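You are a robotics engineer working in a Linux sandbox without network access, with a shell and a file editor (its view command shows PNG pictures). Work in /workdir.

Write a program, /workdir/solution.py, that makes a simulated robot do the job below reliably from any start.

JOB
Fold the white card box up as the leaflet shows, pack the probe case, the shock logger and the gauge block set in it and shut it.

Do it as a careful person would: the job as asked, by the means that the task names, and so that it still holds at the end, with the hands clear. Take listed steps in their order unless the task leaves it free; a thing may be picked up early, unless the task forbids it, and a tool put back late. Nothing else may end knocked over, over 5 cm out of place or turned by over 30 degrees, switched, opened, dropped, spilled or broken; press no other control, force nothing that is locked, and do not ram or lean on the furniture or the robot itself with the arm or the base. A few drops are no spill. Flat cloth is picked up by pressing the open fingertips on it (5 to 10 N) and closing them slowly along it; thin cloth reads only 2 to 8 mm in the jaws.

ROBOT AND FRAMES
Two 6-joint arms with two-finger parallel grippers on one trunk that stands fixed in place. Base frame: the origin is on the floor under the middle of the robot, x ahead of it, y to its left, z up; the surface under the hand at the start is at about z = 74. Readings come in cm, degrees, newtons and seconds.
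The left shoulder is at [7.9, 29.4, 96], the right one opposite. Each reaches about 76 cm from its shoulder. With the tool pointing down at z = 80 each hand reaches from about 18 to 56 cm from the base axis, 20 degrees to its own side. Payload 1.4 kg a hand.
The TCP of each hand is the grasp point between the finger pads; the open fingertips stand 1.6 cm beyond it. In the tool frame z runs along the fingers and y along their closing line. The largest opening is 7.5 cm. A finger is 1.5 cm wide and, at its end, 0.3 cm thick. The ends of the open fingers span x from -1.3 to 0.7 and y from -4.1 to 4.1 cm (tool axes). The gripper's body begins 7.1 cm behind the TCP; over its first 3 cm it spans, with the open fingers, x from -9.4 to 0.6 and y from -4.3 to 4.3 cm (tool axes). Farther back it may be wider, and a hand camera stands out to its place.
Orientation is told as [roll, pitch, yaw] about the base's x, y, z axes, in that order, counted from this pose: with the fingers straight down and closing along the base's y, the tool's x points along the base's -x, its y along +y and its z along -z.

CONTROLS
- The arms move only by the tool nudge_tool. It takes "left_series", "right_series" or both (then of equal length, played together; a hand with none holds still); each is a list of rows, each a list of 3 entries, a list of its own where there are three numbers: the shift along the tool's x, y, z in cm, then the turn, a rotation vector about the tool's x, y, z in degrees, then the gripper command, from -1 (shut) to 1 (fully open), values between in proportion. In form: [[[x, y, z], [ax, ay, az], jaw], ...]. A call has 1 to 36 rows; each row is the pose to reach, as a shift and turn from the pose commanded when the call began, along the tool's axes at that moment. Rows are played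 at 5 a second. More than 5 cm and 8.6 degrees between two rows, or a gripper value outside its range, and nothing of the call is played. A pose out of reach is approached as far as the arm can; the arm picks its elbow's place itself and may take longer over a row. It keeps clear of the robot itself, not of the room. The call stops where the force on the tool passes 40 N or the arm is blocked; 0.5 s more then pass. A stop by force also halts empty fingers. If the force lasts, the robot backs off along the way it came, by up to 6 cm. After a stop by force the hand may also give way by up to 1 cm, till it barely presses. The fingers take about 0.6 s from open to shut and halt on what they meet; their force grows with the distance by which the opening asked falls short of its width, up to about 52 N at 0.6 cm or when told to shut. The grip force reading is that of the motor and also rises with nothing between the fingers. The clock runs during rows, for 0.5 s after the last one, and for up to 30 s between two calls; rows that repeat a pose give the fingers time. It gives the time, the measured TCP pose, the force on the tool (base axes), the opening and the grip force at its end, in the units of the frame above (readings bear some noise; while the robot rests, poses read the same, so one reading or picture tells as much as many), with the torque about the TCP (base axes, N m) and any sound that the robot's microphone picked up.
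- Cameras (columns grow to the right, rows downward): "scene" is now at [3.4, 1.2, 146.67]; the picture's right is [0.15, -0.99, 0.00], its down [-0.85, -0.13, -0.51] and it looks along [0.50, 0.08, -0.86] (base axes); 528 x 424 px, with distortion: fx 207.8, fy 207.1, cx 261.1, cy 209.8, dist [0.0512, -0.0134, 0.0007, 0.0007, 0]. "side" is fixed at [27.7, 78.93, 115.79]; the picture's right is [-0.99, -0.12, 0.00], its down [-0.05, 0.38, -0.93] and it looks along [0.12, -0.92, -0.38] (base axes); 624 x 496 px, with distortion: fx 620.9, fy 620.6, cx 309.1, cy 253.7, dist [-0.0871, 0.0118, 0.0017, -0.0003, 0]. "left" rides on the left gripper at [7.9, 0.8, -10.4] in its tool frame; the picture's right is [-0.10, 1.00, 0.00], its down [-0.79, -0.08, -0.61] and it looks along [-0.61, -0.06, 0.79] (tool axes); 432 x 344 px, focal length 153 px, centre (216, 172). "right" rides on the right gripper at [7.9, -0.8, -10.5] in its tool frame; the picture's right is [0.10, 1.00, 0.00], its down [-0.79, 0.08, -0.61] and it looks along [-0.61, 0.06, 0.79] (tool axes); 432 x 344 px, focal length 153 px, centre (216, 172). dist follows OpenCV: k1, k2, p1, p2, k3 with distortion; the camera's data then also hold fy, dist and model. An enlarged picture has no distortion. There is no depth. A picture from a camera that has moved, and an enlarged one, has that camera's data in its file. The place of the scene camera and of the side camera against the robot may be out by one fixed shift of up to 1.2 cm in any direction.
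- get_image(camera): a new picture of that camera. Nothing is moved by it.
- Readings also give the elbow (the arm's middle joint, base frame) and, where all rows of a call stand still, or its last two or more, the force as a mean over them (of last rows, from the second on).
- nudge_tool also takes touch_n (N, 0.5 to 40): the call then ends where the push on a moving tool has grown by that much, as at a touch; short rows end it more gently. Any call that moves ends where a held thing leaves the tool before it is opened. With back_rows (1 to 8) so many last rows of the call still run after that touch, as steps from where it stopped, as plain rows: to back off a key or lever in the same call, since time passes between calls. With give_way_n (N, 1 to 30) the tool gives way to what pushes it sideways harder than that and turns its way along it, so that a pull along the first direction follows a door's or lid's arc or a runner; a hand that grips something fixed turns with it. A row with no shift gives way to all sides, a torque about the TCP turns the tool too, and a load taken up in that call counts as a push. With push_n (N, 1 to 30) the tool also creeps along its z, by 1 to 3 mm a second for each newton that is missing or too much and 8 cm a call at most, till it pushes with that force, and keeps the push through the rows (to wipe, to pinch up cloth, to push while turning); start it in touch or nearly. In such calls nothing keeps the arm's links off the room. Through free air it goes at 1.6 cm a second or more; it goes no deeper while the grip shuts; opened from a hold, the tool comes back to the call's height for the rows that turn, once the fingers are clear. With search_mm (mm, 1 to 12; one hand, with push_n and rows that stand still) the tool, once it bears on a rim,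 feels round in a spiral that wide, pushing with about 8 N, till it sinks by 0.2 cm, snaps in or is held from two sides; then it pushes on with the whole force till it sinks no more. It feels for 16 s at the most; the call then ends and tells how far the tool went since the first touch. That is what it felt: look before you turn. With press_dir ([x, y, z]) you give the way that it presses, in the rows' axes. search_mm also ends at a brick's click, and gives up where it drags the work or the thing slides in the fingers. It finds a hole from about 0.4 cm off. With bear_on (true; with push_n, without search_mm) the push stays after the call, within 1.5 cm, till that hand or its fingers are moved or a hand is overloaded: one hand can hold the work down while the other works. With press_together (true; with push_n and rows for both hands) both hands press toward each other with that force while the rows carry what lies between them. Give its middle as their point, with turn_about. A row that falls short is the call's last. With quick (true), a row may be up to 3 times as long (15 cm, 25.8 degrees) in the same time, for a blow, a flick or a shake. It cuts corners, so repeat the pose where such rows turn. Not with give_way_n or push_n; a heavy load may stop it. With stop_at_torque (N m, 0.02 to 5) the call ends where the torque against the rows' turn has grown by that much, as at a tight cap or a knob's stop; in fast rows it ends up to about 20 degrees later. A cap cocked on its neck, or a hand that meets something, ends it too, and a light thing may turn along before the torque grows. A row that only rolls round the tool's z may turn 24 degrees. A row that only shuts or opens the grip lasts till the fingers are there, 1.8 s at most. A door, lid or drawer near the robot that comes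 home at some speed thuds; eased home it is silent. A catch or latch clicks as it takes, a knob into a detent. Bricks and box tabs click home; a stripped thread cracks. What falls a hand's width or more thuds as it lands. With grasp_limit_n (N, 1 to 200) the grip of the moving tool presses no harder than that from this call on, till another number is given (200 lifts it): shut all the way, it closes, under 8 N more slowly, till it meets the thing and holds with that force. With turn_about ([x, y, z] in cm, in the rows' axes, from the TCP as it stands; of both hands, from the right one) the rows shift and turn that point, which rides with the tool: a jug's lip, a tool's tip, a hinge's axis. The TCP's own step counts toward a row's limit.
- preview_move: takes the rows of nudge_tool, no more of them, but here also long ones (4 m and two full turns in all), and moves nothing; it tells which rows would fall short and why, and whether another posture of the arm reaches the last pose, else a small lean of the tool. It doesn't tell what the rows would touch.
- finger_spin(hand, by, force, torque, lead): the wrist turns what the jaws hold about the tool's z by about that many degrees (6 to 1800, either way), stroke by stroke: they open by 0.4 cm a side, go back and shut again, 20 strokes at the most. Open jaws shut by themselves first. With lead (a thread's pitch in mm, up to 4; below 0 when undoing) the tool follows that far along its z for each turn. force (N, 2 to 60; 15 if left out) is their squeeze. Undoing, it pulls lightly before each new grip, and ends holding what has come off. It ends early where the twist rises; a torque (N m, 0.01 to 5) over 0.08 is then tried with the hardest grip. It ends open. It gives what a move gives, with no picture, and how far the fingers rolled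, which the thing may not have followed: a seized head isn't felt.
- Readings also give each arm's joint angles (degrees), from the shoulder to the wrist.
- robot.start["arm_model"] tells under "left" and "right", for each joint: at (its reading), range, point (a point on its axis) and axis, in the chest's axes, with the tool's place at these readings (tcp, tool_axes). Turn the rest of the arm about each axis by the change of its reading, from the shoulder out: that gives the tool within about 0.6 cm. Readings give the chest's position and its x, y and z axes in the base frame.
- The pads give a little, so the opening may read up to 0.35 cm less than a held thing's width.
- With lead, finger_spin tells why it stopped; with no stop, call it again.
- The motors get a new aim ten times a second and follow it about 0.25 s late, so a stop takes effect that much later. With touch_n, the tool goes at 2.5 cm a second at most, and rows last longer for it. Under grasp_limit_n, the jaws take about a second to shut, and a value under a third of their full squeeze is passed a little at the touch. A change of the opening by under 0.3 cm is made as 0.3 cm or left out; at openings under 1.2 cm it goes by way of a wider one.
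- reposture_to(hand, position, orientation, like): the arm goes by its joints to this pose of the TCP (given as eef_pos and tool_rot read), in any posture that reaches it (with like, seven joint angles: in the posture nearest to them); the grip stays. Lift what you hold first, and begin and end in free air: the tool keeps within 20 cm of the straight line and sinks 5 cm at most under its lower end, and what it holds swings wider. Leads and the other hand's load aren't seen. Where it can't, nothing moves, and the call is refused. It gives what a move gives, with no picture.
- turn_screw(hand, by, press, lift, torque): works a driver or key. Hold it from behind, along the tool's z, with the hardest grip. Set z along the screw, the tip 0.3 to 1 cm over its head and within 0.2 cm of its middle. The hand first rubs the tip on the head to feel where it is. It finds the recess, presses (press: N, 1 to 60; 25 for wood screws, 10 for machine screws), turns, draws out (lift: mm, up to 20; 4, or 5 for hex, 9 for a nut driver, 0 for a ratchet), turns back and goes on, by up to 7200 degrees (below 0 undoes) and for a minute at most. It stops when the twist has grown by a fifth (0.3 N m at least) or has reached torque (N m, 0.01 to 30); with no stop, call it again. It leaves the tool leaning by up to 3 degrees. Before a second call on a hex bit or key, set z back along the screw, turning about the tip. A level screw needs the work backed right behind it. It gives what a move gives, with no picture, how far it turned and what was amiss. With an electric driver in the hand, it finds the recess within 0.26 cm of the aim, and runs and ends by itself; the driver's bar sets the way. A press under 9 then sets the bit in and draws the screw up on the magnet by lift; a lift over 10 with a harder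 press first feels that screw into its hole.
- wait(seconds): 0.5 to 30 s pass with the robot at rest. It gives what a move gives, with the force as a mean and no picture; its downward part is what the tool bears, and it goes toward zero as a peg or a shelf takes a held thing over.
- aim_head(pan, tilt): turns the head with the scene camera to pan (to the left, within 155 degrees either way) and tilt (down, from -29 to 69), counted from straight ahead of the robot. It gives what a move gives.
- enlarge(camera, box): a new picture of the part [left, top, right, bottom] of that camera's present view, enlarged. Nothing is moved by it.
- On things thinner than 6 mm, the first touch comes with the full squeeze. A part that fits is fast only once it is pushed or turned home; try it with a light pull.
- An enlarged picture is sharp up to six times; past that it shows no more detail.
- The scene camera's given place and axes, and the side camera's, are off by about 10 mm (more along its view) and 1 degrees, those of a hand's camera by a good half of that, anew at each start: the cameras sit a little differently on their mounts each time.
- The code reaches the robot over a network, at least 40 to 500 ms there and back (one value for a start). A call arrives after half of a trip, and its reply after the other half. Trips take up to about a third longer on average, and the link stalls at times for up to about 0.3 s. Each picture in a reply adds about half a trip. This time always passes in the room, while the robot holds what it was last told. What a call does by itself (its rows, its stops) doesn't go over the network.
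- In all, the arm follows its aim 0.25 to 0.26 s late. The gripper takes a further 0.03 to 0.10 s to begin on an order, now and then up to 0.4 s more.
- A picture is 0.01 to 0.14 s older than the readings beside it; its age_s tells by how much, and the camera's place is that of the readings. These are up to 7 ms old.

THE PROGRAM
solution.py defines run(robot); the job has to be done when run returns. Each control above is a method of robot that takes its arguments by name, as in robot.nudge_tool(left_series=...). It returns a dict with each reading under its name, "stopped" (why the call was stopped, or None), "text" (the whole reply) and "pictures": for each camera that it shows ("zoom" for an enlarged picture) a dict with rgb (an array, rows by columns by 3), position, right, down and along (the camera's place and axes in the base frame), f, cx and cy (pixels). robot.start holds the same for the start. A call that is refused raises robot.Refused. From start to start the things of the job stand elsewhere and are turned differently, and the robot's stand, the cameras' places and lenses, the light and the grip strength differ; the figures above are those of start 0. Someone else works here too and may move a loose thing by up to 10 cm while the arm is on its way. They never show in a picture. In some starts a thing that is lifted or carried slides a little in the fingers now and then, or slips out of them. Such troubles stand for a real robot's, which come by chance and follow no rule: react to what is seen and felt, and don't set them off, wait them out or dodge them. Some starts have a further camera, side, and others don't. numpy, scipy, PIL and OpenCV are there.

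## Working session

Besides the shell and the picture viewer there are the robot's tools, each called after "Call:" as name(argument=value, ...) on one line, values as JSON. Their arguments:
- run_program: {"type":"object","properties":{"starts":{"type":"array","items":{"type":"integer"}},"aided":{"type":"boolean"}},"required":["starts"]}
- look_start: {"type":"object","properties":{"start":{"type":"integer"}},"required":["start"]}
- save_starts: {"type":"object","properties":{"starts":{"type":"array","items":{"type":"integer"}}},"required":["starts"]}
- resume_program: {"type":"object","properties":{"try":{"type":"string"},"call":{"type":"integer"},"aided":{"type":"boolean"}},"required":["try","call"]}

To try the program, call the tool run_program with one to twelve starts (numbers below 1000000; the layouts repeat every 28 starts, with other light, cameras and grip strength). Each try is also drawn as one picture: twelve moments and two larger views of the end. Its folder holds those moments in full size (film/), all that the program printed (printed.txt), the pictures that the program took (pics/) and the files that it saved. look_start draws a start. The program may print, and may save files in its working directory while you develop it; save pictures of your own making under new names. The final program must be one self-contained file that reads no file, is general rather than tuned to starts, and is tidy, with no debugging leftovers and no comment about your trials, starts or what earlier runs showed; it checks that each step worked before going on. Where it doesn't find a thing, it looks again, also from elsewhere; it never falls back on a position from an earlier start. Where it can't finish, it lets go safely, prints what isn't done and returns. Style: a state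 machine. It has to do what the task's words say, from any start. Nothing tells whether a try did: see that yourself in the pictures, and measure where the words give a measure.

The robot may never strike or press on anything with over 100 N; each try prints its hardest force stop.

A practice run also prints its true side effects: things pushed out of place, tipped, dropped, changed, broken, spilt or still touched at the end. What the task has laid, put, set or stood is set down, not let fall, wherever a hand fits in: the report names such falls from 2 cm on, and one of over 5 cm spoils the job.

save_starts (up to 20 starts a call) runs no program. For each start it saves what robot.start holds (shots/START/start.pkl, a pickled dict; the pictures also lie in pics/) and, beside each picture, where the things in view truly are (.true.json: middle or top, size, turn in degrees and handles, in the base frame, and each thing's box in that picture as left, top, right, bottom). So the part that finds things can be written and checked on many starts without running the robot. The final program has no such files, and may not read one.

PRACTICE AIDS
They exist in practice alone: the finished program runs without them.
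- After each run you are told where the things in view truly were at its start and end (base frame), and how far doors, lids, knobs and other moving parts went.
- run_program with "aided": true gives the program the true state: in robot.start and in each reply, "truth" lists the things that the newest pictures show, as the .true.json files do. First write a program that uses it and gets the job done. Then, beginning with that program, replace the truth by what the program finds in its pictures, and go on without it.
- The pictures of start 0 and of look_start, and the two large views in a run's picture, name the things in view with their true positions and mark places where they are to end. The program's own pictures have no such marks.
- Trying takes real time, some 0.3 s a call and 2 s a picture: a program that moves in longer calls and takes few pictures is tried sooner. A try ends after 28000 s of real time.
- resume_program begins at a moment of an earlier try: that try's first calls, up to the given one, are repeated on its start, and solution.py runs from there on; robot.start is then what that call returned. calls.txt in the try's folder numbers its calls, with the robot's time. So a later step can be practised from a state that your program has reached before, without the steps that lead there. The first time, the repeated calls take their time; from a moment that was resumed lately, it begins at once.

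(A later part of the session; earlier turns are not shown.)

View /tmp/a.png

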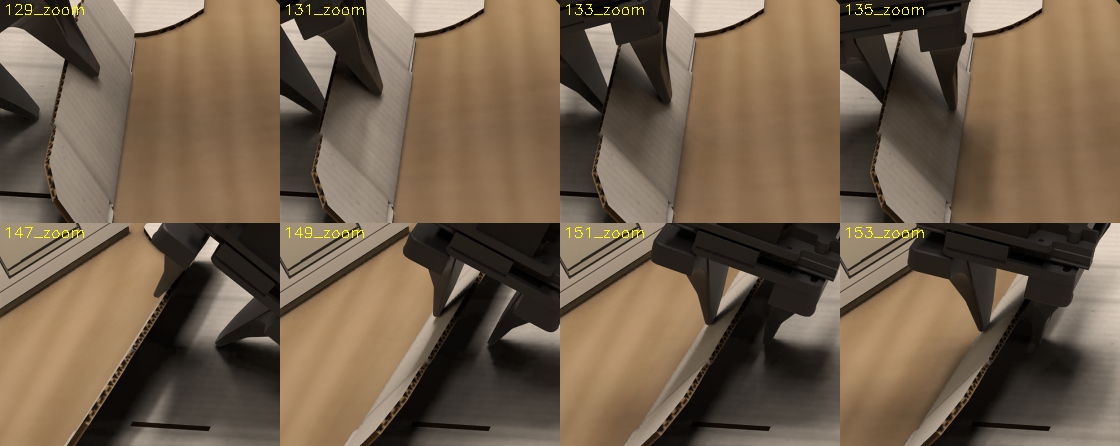

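```bash
cd /workdir && wc -l src/*.py dev/*.py && cat src/a_geom.py src/b_blank.py
```

```text
  124 src/a_geom.py
  139 src/b_blank.py
  315 src/c_vision.py
  188 src/d_rig.py
  198 src/e_fold.py
    9 dev/base0.py
  108 dev/lib.py
   13 dev/mont.py
   24 dev/vis.py
   17 dev/vtest.py
   62 dev/x.py
 1197 total
import cv2
import numpy as np
from scipy.spatial.transform import Rotation

UP = np.array([0.0, 0.0, 1.0])
TOOL_DOWN = np.diag([-1.0, 1.0, -1.0])


# ---------------------------------------------------------------- geometry

def vec(*values):
    return np.array(values, float)


def unit(v):
    v = np.asarray(v, float)
    return v / np.linalg.norm(v)


def sind(a):
    return np.sin(np.radians(a))


def cosd(a):
    return np.cos(np.radians(a))


def wrap(a):
    return (a + 180.0) % 360.0 - 180.0


def rot(axis, degrees):
    x, y, z = unit(axis)
    k = np.array([[0, -z, y], [z, 0, -x], [-y, x, 0]])
    return np.eye(3) + sind(degrees) * k + (1 - cosd(degrees)) * k @ k


def rotvec(matrix):
    return Rotation.from_matrix(matrix).as_rotvec(degrees=True)


def rigid(turn=None, shift=(0, 0, 0)):
    pose = np.eye(4)
    if turn is not None:
        pose[:3, :3] = turn
    pose[:3, 3] = shift
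    return pose


def turn_about(point, axis, degrees):
    turn = rot(axis, degrees)
    return rigid(turn, np.asarray(point, float) - turn @ point)


def inverse(pose):
    return rigid(pose[:3, :3].T, -pose[:3, :3].T @ pose[:3, 3])


def apply(pose, points):
    return np.asarray(points, float) @ pose[:3, :3].T + pose[:3, 3]


def planar(x, y, z, yaw):
    return rigid(rot(UP, yaw), (x, y, z))


def blend(a, b, share):
    turn = Rotation.from_rotvec(share * rotvec(a[:3, :3].T @ b[:3, :3]), degrees=True)
    return rigid(a[:3, :3] @ turn.as_matrix(), a[:3, 3] + share * (b[:3, 3] - a[:3, 3]))


def gap(a, b):
    """Distance (cm) and angle (degrees) between two poses."""
    return np.linalg.norm(a[:3, 3] - b[:3, 3]), np.linalg.norm(rotvec(a[:3, :3].T @ b[:3, :3]))


def from_reading(position, rpy):
    return rigid(Rotation.from_euler("xyz", rpy, degrees=True).as_matrix() @ TOOL_DOWN, position)


def to_rpy(pose):
    return Rotation.from_matrix(pose[:3, :3] @ TOOL_DOWN).as_euler("xyz", degrees=True)


class Chain:
    """Kinematics of one arm, from the model that the robot gives."""

    JOINTS = [0, 1, 3, 4, 5, 6]

    def __init__(self, model, chest):
        self.zero = np.array(model["at"])[self.JOINTS]
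        self.limits = np.array(model["range"])[self.JOINTS]
        self.points = apply(chest, np.array(model["point"])[self.JOINTS])
        self.axes = np.array([chest[:3, :3] @ unit(model["axis"][j]) for j in self.JOINTS])
        u, _, v = np.linalg.svd(np.array(model["tool_axes"]).T)
        self.tool = chest @ rigid(u @ v, model["tcp"])

    def forward(self, q):
        """Tool pose, and a point and the direction of each joint's axis."""
        pose, points, axes = np.eye(4), [], []
        for point, axis, angle in zip(self.points, self.axes, q - self.zero):
            points.append(apply(pose, point))
            axes.append(pose[:3, :3] @ axis)
            pose = pose @ turn_about(point, axis, angle)
        return pose @ self.tool, np.array(points), np.array(axes)

    def solve(self, goal, q, limited=True):
        """Joint angles for a tool pose, and by how much (cm) they miss it."""
        q = np.array(q, float)
        for _ in range(40):
            pose, points, axes = self.forward(q)
            error = np.r_[goal[:3, 3] - pose[:3, 3],
                          20 * np.radians(rotvec(goal[:3, :3] @ pose[:3, :3].T))]
            if error @ error < 1e-4:
                break
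            jac = np.vstack([np.cross(axes, pose[:3, 3] - points).T, 20 * axes.T])
            step = np.degrees(jac.T @ np.linalg.solve(jac @ jac.T + 0.5 * np.eye(6), error))
            moved = q + step * min(1.0, 25 / np.abs(step).max())
            moved = np.clip(moved, *self.limits.T) if limited else moved
            if np.abs(moved - q).max() < 1e-3:
                break
            q = moved
        return q, np.linalg.norm(error)


# ---------------------------------------------------------------- the card blank
# Box frame: origin under the floor's middle, x toward the front wall, z up.

CARD = 0.3
FLOOR_X, FLOOR_Y = 8.16, 9.15
WALL = 4.9
EAR_X = 7.82
TOP_X, INNER_X, INNER_END = 13.07, 13.76, 18.3
LID_X, FLAP_X, FLAP_END = -13.06, -28.35, -32.4
WING_Y, WING_END = 8.73, 12.8


def rectangle(x0, x1, y0, y1):
    return [(x0, y0), (x1, y0), (x1, y1), (x0, y1)]


def mirrored(half):
    return half + [(x, -y) for x, y in reversed(half)]


def blank_panels():
    """name: (parent, a point on its crease, the way it extends from there, convex outlines)."""
    tab = [(INNER_END - 0.1, 3.3), (18.6, 3.5), (18.6, 6.5), (INNER_END - 0.1, 6.7)]
    panels = {
        "floor": (None, (0, 0), (1, 0), [rectangle(-FLOOR_X, FLOOR_X, -FLOOR_Y, FLOOR_Y)]),
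        "front": ("floor", (FLOOR_X, 0), (1, 0), [rectangle(FLOOR_X, TOP_X, -FLOOR_Y, FLOOR_Y)]),
        "top": ("front", (TOP_X, 0), (1, 0), [rectangle(TOP_X, INNER_X, -8.7, 8.7)]),
        "inner": ("top", (INNER_X, 0), (1, 0),
                  [mirrored([(INNER_X, 8.7), (INNER_END, 8.5)]), tab, [(x, -y) for x, y in tab]]),
        "back": ("floor", (-FLOOR_X, 0), (-1, 0), [rectangle(LID_X, -FLOOR_X, -FLOOR_Y, FLOOR_Y)]),
        "lid": ("back", (LID_X, 0), (-1, 0), [rectangle(FLAP_X, LID_X, -WING_Y, WING_Y)]),
        "flap": ("lid", (FLAP_X, 0), (-1, 0), [mirrored([(FLAP_X, 8.15), (FLAP_END, 7.0)])]),
    }
    rim = FLOOR_Y + WALL
    sided = {
        "side": ("floor", (0, FLOOR_Y), (0, 1), rectangle(-EAR_X, EAR_X, FLOOR_Y, rim)),
        "front ear": ("side", (EAR_X, 0), (1, 0),
                      [(EAR_X, 9.38), (13.7, 9.38), (13.7, 12.72), (11.6, 13.82), (EAR_X, 13.82)]),
        "back ear": ("side", (-EAR_X, 0), (-1, 0),
                     [(-EAR_X, 9.38), (-13.38, 9.38), (-13.38, 12.78), (-11.35, 13.82), (-EAR_X, 13.82)]),
        "wing": ("lid", (0, WING_Y), (0, 1),
                 [(-13.6, WING_Y), (-13.82, 9.54), (-14.35, 10.36), (-15.25, 11.17), (-16.45, 11.99),
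                  (-18.0, WING_END), (-26.0, WING_END), (-27.6, WING_Y)]),
    }
    for mark, s in (("+", 1), ("-", -1)):
        for name, (parent, (px, py), (dx, dy), outline) in sided.items():
            parent += mark if parent == "side" else ""
            panels[name + mark] = (parent, (px, s * py), (dx, s * dy), [[(x, s * y) for x, y in outline]])
    return panels


PANELS = blank_panels()
HINGES = [name for name in PANELS if name != "floor"]
SLOTS = [rectangle(7.22, 7.68, 3.2, 6.8), rectangle(7.22, 7.68, -6.8, -3.2)]


def crease(name):
    """A point on a panel's crease and the axis about which it rises, on the flat blank."""
    _, (px, py), (dx, dy), _ = PANELS[name]
    return vec(px, py, CARD / 2), vec(dy, -dx, 0)


def lineage(name):
    return [] if name == "floor" else [name] + lineage(PANELS[name][0])


def riders(name):
    return [n for n in HINGES if name in lineage(n)]


def panel_poses(angles):
    """Where each panel of the flat blank has gone in the box frame, for these crease angles."""
    poses = {"floor": np.eye(4)}
    for name in HINGES:
        poses[name] = poses[PANELS[name][0]] @ turn_about(*crease(name), angles[name])
    return poses


class Piece:
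    """A convex slab of a panel, as half spaces; its cut faces are dark, its creases white."""

    def __init__(self, panel, outline):
        corners = np.array(outline, float)
        following = np.roll(corners, -1, axis=0)
        if np.sum(corners[:, 0] * following[:, 1] - corners[:, 1] * following[:, 0]) < 0:
            corners = corners[::-1]
            following = np.roll(corners, -1, axis=0)
        self.panel, self.corners, self.following = panel, corners, following
        along = following - corners
        outward = np.c_[along[:, 1], -along[:, 0]] / np.linalg.norm(along, axis=1)[:, None]
        self.normals = np.vstack([np.c_[outward, np.zeros(len(corners))], UP, -UP])
        self.offsets = np.r_[np.sum(outward * corners, axis=1), CARD, 0.0]
        joints = [n for n in HINGES if panel in (n, PANELS[n][0])]
        folded = [any(np.abs((np.array([a, b]) - PANELS[n][1]) @ PANELS[n][2]).max() < 0.02 for n in joints)
                  for a, b in zip(corners, following)]
        self.white = np.r_[folded, True, True].astype(bool)


PIECES = [Piece(name, outline) for name, (_, _, _, outlines) in PANELS.items() for outline in outlines]
SLOT_PIECES = [Piece("floor", outline) for outline in SLOTS]


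def edge_samples(spacing):
    """Points along all outlines on the flat blank: panel, point, direction of the edge."""
    names, points, ways = [], [], []
    for piece in PIECES + SLOT_PIECES:
        for a, b in zip(piece.corners, piece.following):
            count = int(np.linalg.norm(b - a) / spacing)
            for share in (np.arange(count) + 0.5) / max(count, 1):
                names.append(piece.panel)
                points.append(np.r_[a + share * (b - a), CARD])
                ways.append(np.r_[unit(b - a), 0.0])
    return np.array(names), np.array(points), np.array(ways)


def cast(poses, origin, rays):
    """Depth at which each ray meets the card (inf if it does not) and its whiteness (nan in shade)."""
    depth, white = np.full(len(rays), np.inf), np.zeros(len(rays), np.float32)
    rays = rays.astype(np.float32)
    for piece in PIECES:
        pose = poses[piece.panel]
        start = apply(inverse(pose), origin)
        slope = (piece.normals @ pose[:3, :3].T).astype(np.float32) @ rays.T
        slope[slope == 0] = 1e-9
        reach = (piece.offsets - piece.normals @ start).astype(np.float32)[:, None] / slope
        entering = np.where(slope < 0, reach, -np.inf)
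        enter = entering.max(axis=0)
        hit = np.flatnonzero((enter < np.where(slope > 0, reach, np.inf).min(axis=0))
                             & (enter > 0) & (enter < depth))
        depth[hit] = enter[hit]
        shade = piece.white & (piece.normals @ pose[2, :3] < -0.1)
        white[hit] = np.where(shade, np.nan, piece.white)[entering[:, hit].argmax(axis=0)]
        if piece.panel == "floor":
            spot = start + enter[hit, None] * (rays[hit] @ pose[:3, :3])
            for slot in SLOT_PIECES:
                white[hit[np.all(spot @ slot.normals[:-2].T < slot.offsets[:-2], axis=1)]] = 0
    return depth, white
```

```bash
cd /workdir && cat src/c_vision.py
```

```text
# ---------------------------------------------------------------- pictures

class View:
    """One pinhole picture. `card` is high on white card and near zero on wood and cut edges."""

    def __init__(self, picture):
        self.rgb = np.asarray(picture["rgb"]).astype(np.float32)
        self.f, self.centre = picture["f"], vec(picture["cx"], picture["cy"]) - 0.5
        u, _, v = np.linalg.svd(np.array([picture["right"], picture["down"], picture["along"]]).T)
        self.reported = rigid(u @ v, picture["position"])
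        smooth = cv2.GaussianBlur(self.rgb, (0, 0), 0.5)
        self.light = smooth.mean(axis=2)
        self.card = smooth[..., 2] - 0.4 * smooth[..., 0]
        self.usable = np.zeros(self.light.shape, np.uint8)
        self.usable[3:-3, 3:-3] = 1
        self.panels = list(PANELS)

    def project(self, camera, points):
        """Pixels and depths of points given in the frame that `camera` is given in."""
        local = (np.asarray(points, float) - camera[:3, 3]) @ camera[:3, :3]
        depth = np.maximum(local[..., 2], 1e-3)
        return self.centre + self.f * local[..., :2] / depth[..., None], local[..., 2]

    def rays(self, camera, pixels):
        flat = (np.asarray(pixels, float) - self.centre) / self.f
        return np.concatenate([flat, np.ones(flat.shape[:-1] + (1,))], axis=-1) @ camera[:3, :3].T

    def hide(self, camera, hull):
        """Mark the picture of a convex body as unusable."""
        pixels, depth = self.project(camera, hull)
        if np.all(depth > 0.5):
            outline = cv2.convexHull(np.clip(pixels, -4000, 4000).round().astype(np.int32))
            cv2.fillConvexPoly(self.usable, outline, 0)
            cv2.polylines(self.usable, [outline], True, 0, 5)

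    @staticmethod
    def sample(image, pixels):
        pixels = pixels.astype(np.float32)
        return cv2.remap(image, pixels[..., 0], pixels[..., 1], cv2.INTER_LINEAR, borderValue=0)


def hand_hulls(opening):
    """Convex bodies (tool frame) that cover the fingers and the gripper's body."""
    hulls = [np.array([(x, y, z) for x, z in ((-0.5, -5.6), (-9.6, -4.2), (-9.6, -9), (-1.5, -9))
                       for y in (-6.5, 6.5)])]
    for s in (1, -1):
        sections = ((0.7, 1.7, 0.35), (-0.6, 1.7, 0.35), (0.7, -5.6, 2.5), (-9.4, -4.2, 1.0), (-6, -5.6, 2.5))
        hulls.append(np.array([(x, s * (opening / 2 + t), z) for x, z, thick in sections for t in (0, thick)]))
    return hulls


class Edges:
    """The card's outlines as one picture should show them, matched across each edge."""

    STEP = 2 / 3
    HALF = 6
    SAMPLES = edge_samples(0.55)

    def __init__(self, view, camera, angles, reach, only):
        chosen = np.isin(self.SAMPLES[0], only)
        names, points, ways = (a[chosen] for a in self.SAMPLES)
        poses = panel_poses(angles)
        for name in set(names):
            own, pose = names == name, poses[name]
            points[own, 2] = CARD * (apply(inverse(pose), camera[:3, 3])[2] > CARD / 2)
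            points[own], ways[own] = apply(pose, points[own]), ways[own] @ pose[:3, :3].T
        pixels, depth = view.project(camera, points)
        along = view.project(camera, points + 0.1 * ways)[0] - pixels
        length = np.linalg.norm(along, axis=1)
        normals = np.c_[along[:, 1], -along[:, 0]] / np.maximum(length, 1e-9)[:, None]
        across = self.STEP * np.arange(-self.HALF, self.HALF + 1)
        strips = pixels[:, None] + across[:, None] * normals[:, None]
        keep = np.flatnonzero((depth > 2) & (length > 0.12) & view.sample(view.usable, strips).all(axis=1))
        met, white = cast(poses, camera[:3, 3], view.rays(camera, strips[keep]).reshape(-1, 3))
        met, white = met.reshape(-1, len(across)), white.reshape(-1, len(across))
        middle = slice(self.HALF - 1, self.HALF + 2)
        seen = (met[:, self.HALF] > depth[keep] - 0.5) & (white[:, middle].std(axis=1) > 0)
        seen &= np.isfinite(white).all(axis=1)
        keep, pattern = keep[seen], white[seen].astype(np.float32)
        self.names, self.points, self.pixels = names[keep], points[keep], pixels[keep]
        self.normals, self.depth = normals[keep], depth[keep]
        self.weights = np.minimum(1.0, length[keep] * 4)
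        self.reach = int(reach / self.STEP)
        self.scores = np.zeros((len(keep), 2 * self.reach + 1), np.float32)
        if len(keep):
            self.polarity = pattern[:, :3].mean(axis=1) - pattern[:, -3:].mean(axis=1)
            self.match(view, cv2.GaussianBlur(pattern, (7, 1), 1.2, borderType=cv2.BORDER_REPLICATE))

    def match(self, view, pattern):
        """Score from 0 to 1 of each edge point for each shift along its normal."""
        across = self.STEP * np.arange(-self.HALF - self.reach, self.HALF + self.reach + 1)
        strips = self.pixels[:, None] + across[:, None] * self.normals[:, None]

        def windows(image):
            return np.lib.stride_tricks.sliding_window_view(view.sample(image, strips), pattern.shape[1], axis=1)

        card = windows(view.card)
        pattern = pattern - pattern.mean(axis=1, keepdims=True)
        size = np.linalg.norm(pattern, axis=1, keepdims=True)
        response = np.einsum("nsk,nk->ns", card, pattern / size)
        likeness = response / (card.std(axis=2) * np.sqrt(pattern.shape[1]) + 2.0)
        contrast = response / size / (windows(view.light).max(axis=2) + 10.0)
        self.response = response
        self.scores = (np.clip(likeness, 0, 1) ** 2 * np.clip((contrast - 0.04) / 0.1, 0, 1)
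                       * windows(view.usable).all(axis=2))

    def best(self, spread):
        """The likeliest shift (pixels) of each point within about `spread`, and its score."""
        shifts = self.STEP * np.arange(-self.reach, self.reach + 1)
        rows = np.arange(len(self.scores))
        k = np.clip((self.scores * np.exp(-0.5 * (shifts / spread) ** 2)).argmax(axis=1), 2, len(shifts) - 3)
        k += np.argmax([self.response[rows, k + d] for d in (-1, 0, 1)], axis=0) - 1
        a, b, c = (self.response[rows, k + d] for d in (-1, 0, 1))
        fine = np.clip(0.5 * (c - a) / np.maximum(2 * b - a - c, 1e-6), -1, 1)
        return shifts[k] + self.STEP * fine, self.scores[rows, k]

    def agreement(self):
        """Score of each point where the model has it."""
        return self.scores[:, self.reach - 1:self.reach + 2].max(axis=1)


class Estimate:
    """Kalman estimate of the box's place, its crease angles and the errors of arms and head camera."""

    BOX = np.arange(3)
    ANGLE = {name: 3 + i for i, name in enumerate(HINGES)}
    ERROR = {"left": np.arange(17, 23), "right": np.arange(23, 29), "scene": np.arange(29, 35)}
    BLOOM = 35
    JOINT_ERROR = vec(0.7, 1.0, 1.0, 2.5, 2.5, 2.5)

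    def __init__(self, table):
        self.table = table
        self.mean = np.zeros(36)
        self.cov = np.diag(np.r_[[20.0] * 3, [0.3] * 14, self.JOINT_ERROR, self.JOINT_ERROR,
                                 [1.0] * 3, [1.0] * 3, 0.3] ** 2)
        self.slack = np.zeros(3)
        self.random = np.random.default_rng(0)

    def box(self, mean=None):
        x, y, yaw = (self.mean if mean is None else mean)[self.BOX]
        return planar(x, y, self.table, yaw)

    def angles(self, mean=None):
        return {name: (self.mean if mean is None else mean)[i] for name, i in self.ANGLE.items()}

    def loosen(self, indices, spread):
        self.cov[indices, indices] += np.square(spread)

    def expect(self, name, angle, spread):
        i = self.ANGLE[name]
        self.mean[i], self.cov[i, :], self.cov[:, i] = angle, 0, 0
        self.cov[i, i] = spread ** 2

    def edges(self, view, mean, reach, only=None):
        camera = view.locate(mean[self.ERROR[view.source]])[0]
        return Edges(view, inverse(self.box(mean)) @ camera, self.angles(mean), reach, only or view.panels)

    def jacobian(self, view, mean, edges):
        """Pixels that each edge point moves along its normal for a unit of each unknown."""
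        camera, twists = view.locate(mean[self.ERROR[view.source]])
        box, degree = self.box(mean), np.pi / 180
        points = apply(box, edges.points)
        flat = (edges.pixels - view.centre) / view.f
        pull = np.c_[edges.normals, -np.sum(edges.normals * flat, axis=1)] @ camera[:3, :3].T
        pull *= (view.f / edges.depth)[:, None]
        wrench = np.c_[pull, np.cross(points, pull)]
        jac = np.zeros((len(points), len(mean)))
        jac[:, :2] = pull[:, :2]
        jac[:, 2] = wrench @ twist(box[:3, 3], UP) * degree
        poses = panel_poses(self.angles(mean))
        for name, i in self.ANGLE.items():
            point, axis = crease(name)
            pose = box @ poses[name]
            rides = np.isin(edges.names, riders(name))
            jac[rides, i] = wrench[rides] @ twist(apply(pose, point), pose[:3, :3] @ axis) * degree
        jac[:, self.ERROR[view.source]] = -wrench @ twists.T
        jac[:, self.BLOOM] = edges.polarity
        return jac

    def search(self, view, mean, cov, reach=24):
        """Coarse fit: draw states from the prior and keep narrowing on those that score best."""
        edges = self.edges(view, mean, reach)
        if len(edges.names) < 20:
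            return mean
        values, vectors = np.linalg.eigh(cov)
        root = vectors * np.sqrt(np.maximum(values, 0))
        jac = self.jacobian(view, mean, edges) @ root / edges.STEP
        _, strength, ways = np.linalg.svd(jac, full_matrices=False)
        ways = ways[strength > 0.7 * np.sqrt(len(jac))]
        if not len(ways):
            return mean
        jac, rows = (jac @ ways.T).astype(np.float32), np.arange(len(jac))
        centre, shape = np.zeros(len(ways)), np.eye(len(ways))
        for blur in (5.0, 4.0, 3.0, 2.0, 1.5):
            scores = cv2.GaussianBlur(edges.scores, (31, 1), blur, borderType=cv2.BORDER_CONSTANT)
            scores[:, [0, -1]] = 0
            draws = centre + self.random.standard_normal((800, len(ways))) @ shape.T
            index = np.clip(draws.astype(np.float32) @ jac.T + edges.reach + 0.5, 0, 2 * edges.reach)
            total = scores[rows, index.astype(int)] @ edges.weights - 0.25 * np.sum(draws ** 2, axis=1)
            elite = draws[np.argsort(-total)[:30]]
            centre = elite.mean(axis=0)
            shape = np.linalg.cholesky(0.9 * np.cov(elite.T).reshape(shape.shape) + 0.1 * shape @ shape.T)
        return mean + root @ ways.T @ centre

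    def refine(self, view, mean, prior, cov, spreads=(6.0, 3.0, 1.5, 1.0)):
        """Robust least squares from `mean` on. Gives the state, its covariance and the last edges."""
        information = np.linalg.inv(cov)
        for spread in spreads:
            edges = self.edges(view, mean, 2 * spread + 2)
            if len(edges.names) < 20:
                return prior, cov, edges
            jac = self.jacobian(view, mean, edges)
            shifts, scores = edges.best(spread * 1.5)
            step = np.zeros(len(mean))
            for _ in range(5):
                weights = 0.5 * edges.weights * scores / (1 + ((shifts - jac @ step) / (0.6 * spread)) ** 2) ** 2
                normal = information + jac.T @ (weights[:, None] * jac)
                step = np.linalg.solve(normal, jac.T @ (weights * shifts) + information @ (prior - mean))
            mean = mean + step
        return mean, np.linalg.inv(normal), edges

    def scan(self, view, mean, name, low, high):
        """The angle of one crease, between two bounds, at which its panels match the picture best."""
        trial, best = mean.copy(), (-np.inf, mean[self.ANGLE[name]])
        for angle in np.arange(low, high + 0.1, 3.0):
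            trial[self.ANGLE[name]] = angle
            edges = self.edges(view, trial, 2, riders(name))
            best = max(best, (np.sum(edges.weights * (edges.agreement() - 0.3)), angle))
        return best[1]

    def widened(self, factor):
        cov = self.cov.copy()
        cov[self.BOX, self.BOX] += (factor * self.slack) ** 2
        return cov

    def place(self, view):
        """Fit the view's panels; where the box may have slid, try other places until one fits."""
        around = [(np.cos(a), np.sin(a)) for a in np.arange(8) * np.pi / 4]
        offsets = [(0, 0)] + [(r * x, r * y) for r in (2.5, 5.0) for x, y in around if self.slack[0] > 0.4]
        best = (-np.inf, 0.0, self.mean)
        for offset in offsets:
            mean = self.mean.copy()
            mean[:2] += self.slack[:2] * offset
            mean, _, edges = self.refine(view, self.search(view, mean, self.widened(1)), self.mean, self.widened(3))
            share, amount = merit(edges)
            if share * amount > best[0]:
                best = (share * amount, share, mean)
            if best[1] > 0.8 and best[0] > 50:
                break
        return best[2]

    def update(self, view, unknown):
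        """Take in a picture, if the blank can be fitted to it. Gives the merit of the fit."""
        view.panels = [name for name in PANELS if not set(lineage(name)) & set(unknown)]
        mean = self.place(view)
        for name, bounds in unknown.items():
            mean[self.ANGLE[name]] = self.scan(view, mean, name, *bounds)
            self.expect(name, mean[self.ANGLE[name]], 6.0)
        view.panels = list(PANELS)
        mean, cov, edges = self.refine(view, mean, self.mean, self.widened(3), (1.5, 1.0))
        share, amount = merit(edges)
        if share > 0.5:
            self.mean, self.cov, self.slack = mean, cov, np.zeros(3)
        return share, amount


def twist(point, axis):
    """Motion of a unit turn (one radian) about an axis through a point."""
    return np.r_[np.cross(point, axis), axis]


def merit(edges):
    """Share of the expected edges that the picture bears out, and their amount."""
    found = np.sum(edges.weights * (edges.agreement() > 0.35))
    return found / (np.sum(edges.weights) + 5.0), found


def finger_apex(opening, s):
    """The corner of a fingertip (tool frame) that stands out in the hand's own camera."""
    return vec(0.5, s * (opening / 2 + 0.12), 1.6)


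def find_apex(view, mount, opening, s):
    """Pixel of the end of one dark finger against a lighter ground, or None."""
    apex = finger_apex(opening, s)
    (guess, behind), depth = view.project(mount, [apex, apex + vec(-0.5, s * 0.12, -1.0)])
    forward = unit(guess - behind)
    scale = view.f / depth[0]
    a, b = np.meshgrid(np.arange(-1.3, 1.3, 0.02), np.arange(-1.6, 1.4, 0.02))
    pixels = guess + scale * (b[..., None] * forward + a[..., None] * vec(forward[1], -forward[0]))
    patch = view.sample(view.light, pixels)
    dark, ground = np.percentile(patch[:25], 10), np.percentile(patch[-50:], 30)
    if ground < 1.6 * dark + 10:
        return None
    _, labels = cv2.connectedComponents((patch < (dark + ground) / 2 + 3).astype(np.uint8))
    sizes = np.bincount(labels[:10].ravel(), minlength=2)
    rows, columns = np.nonzero(labels == 1 + sizes[1:].argmax())
    if len(rows) < 300 or rows.max() > len(patch) - 5:
        return None
    end = rows >= rows.max() - 6
    return pixels[rows.max(), int(round(columns[end].mean()))]


def mount_shift(sightings):
    """Shift of a hand camera in the tool frame that brings the fingertips to where they are seen."""
    rows, sides = [], []
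    for view, mount, apex, pixel in sightings:
        ray = unit(view.rays(mount, pixel))
        rows.append(np.eye(3) - np.outer(ray, ray))
        sides.append(rows[-1] @ (apex - mount[:3, 3]))
    rows, sides = np.vstack(rows + [0.05 * np.eye(3)]), np.concatenate(sides + [np.zeros(3)])
    shift = np.linalg.lstsq(rows, sides, rcond=None)[0]
    return shift, np.abs(rows @ shift - sides)[:-3].max()
```

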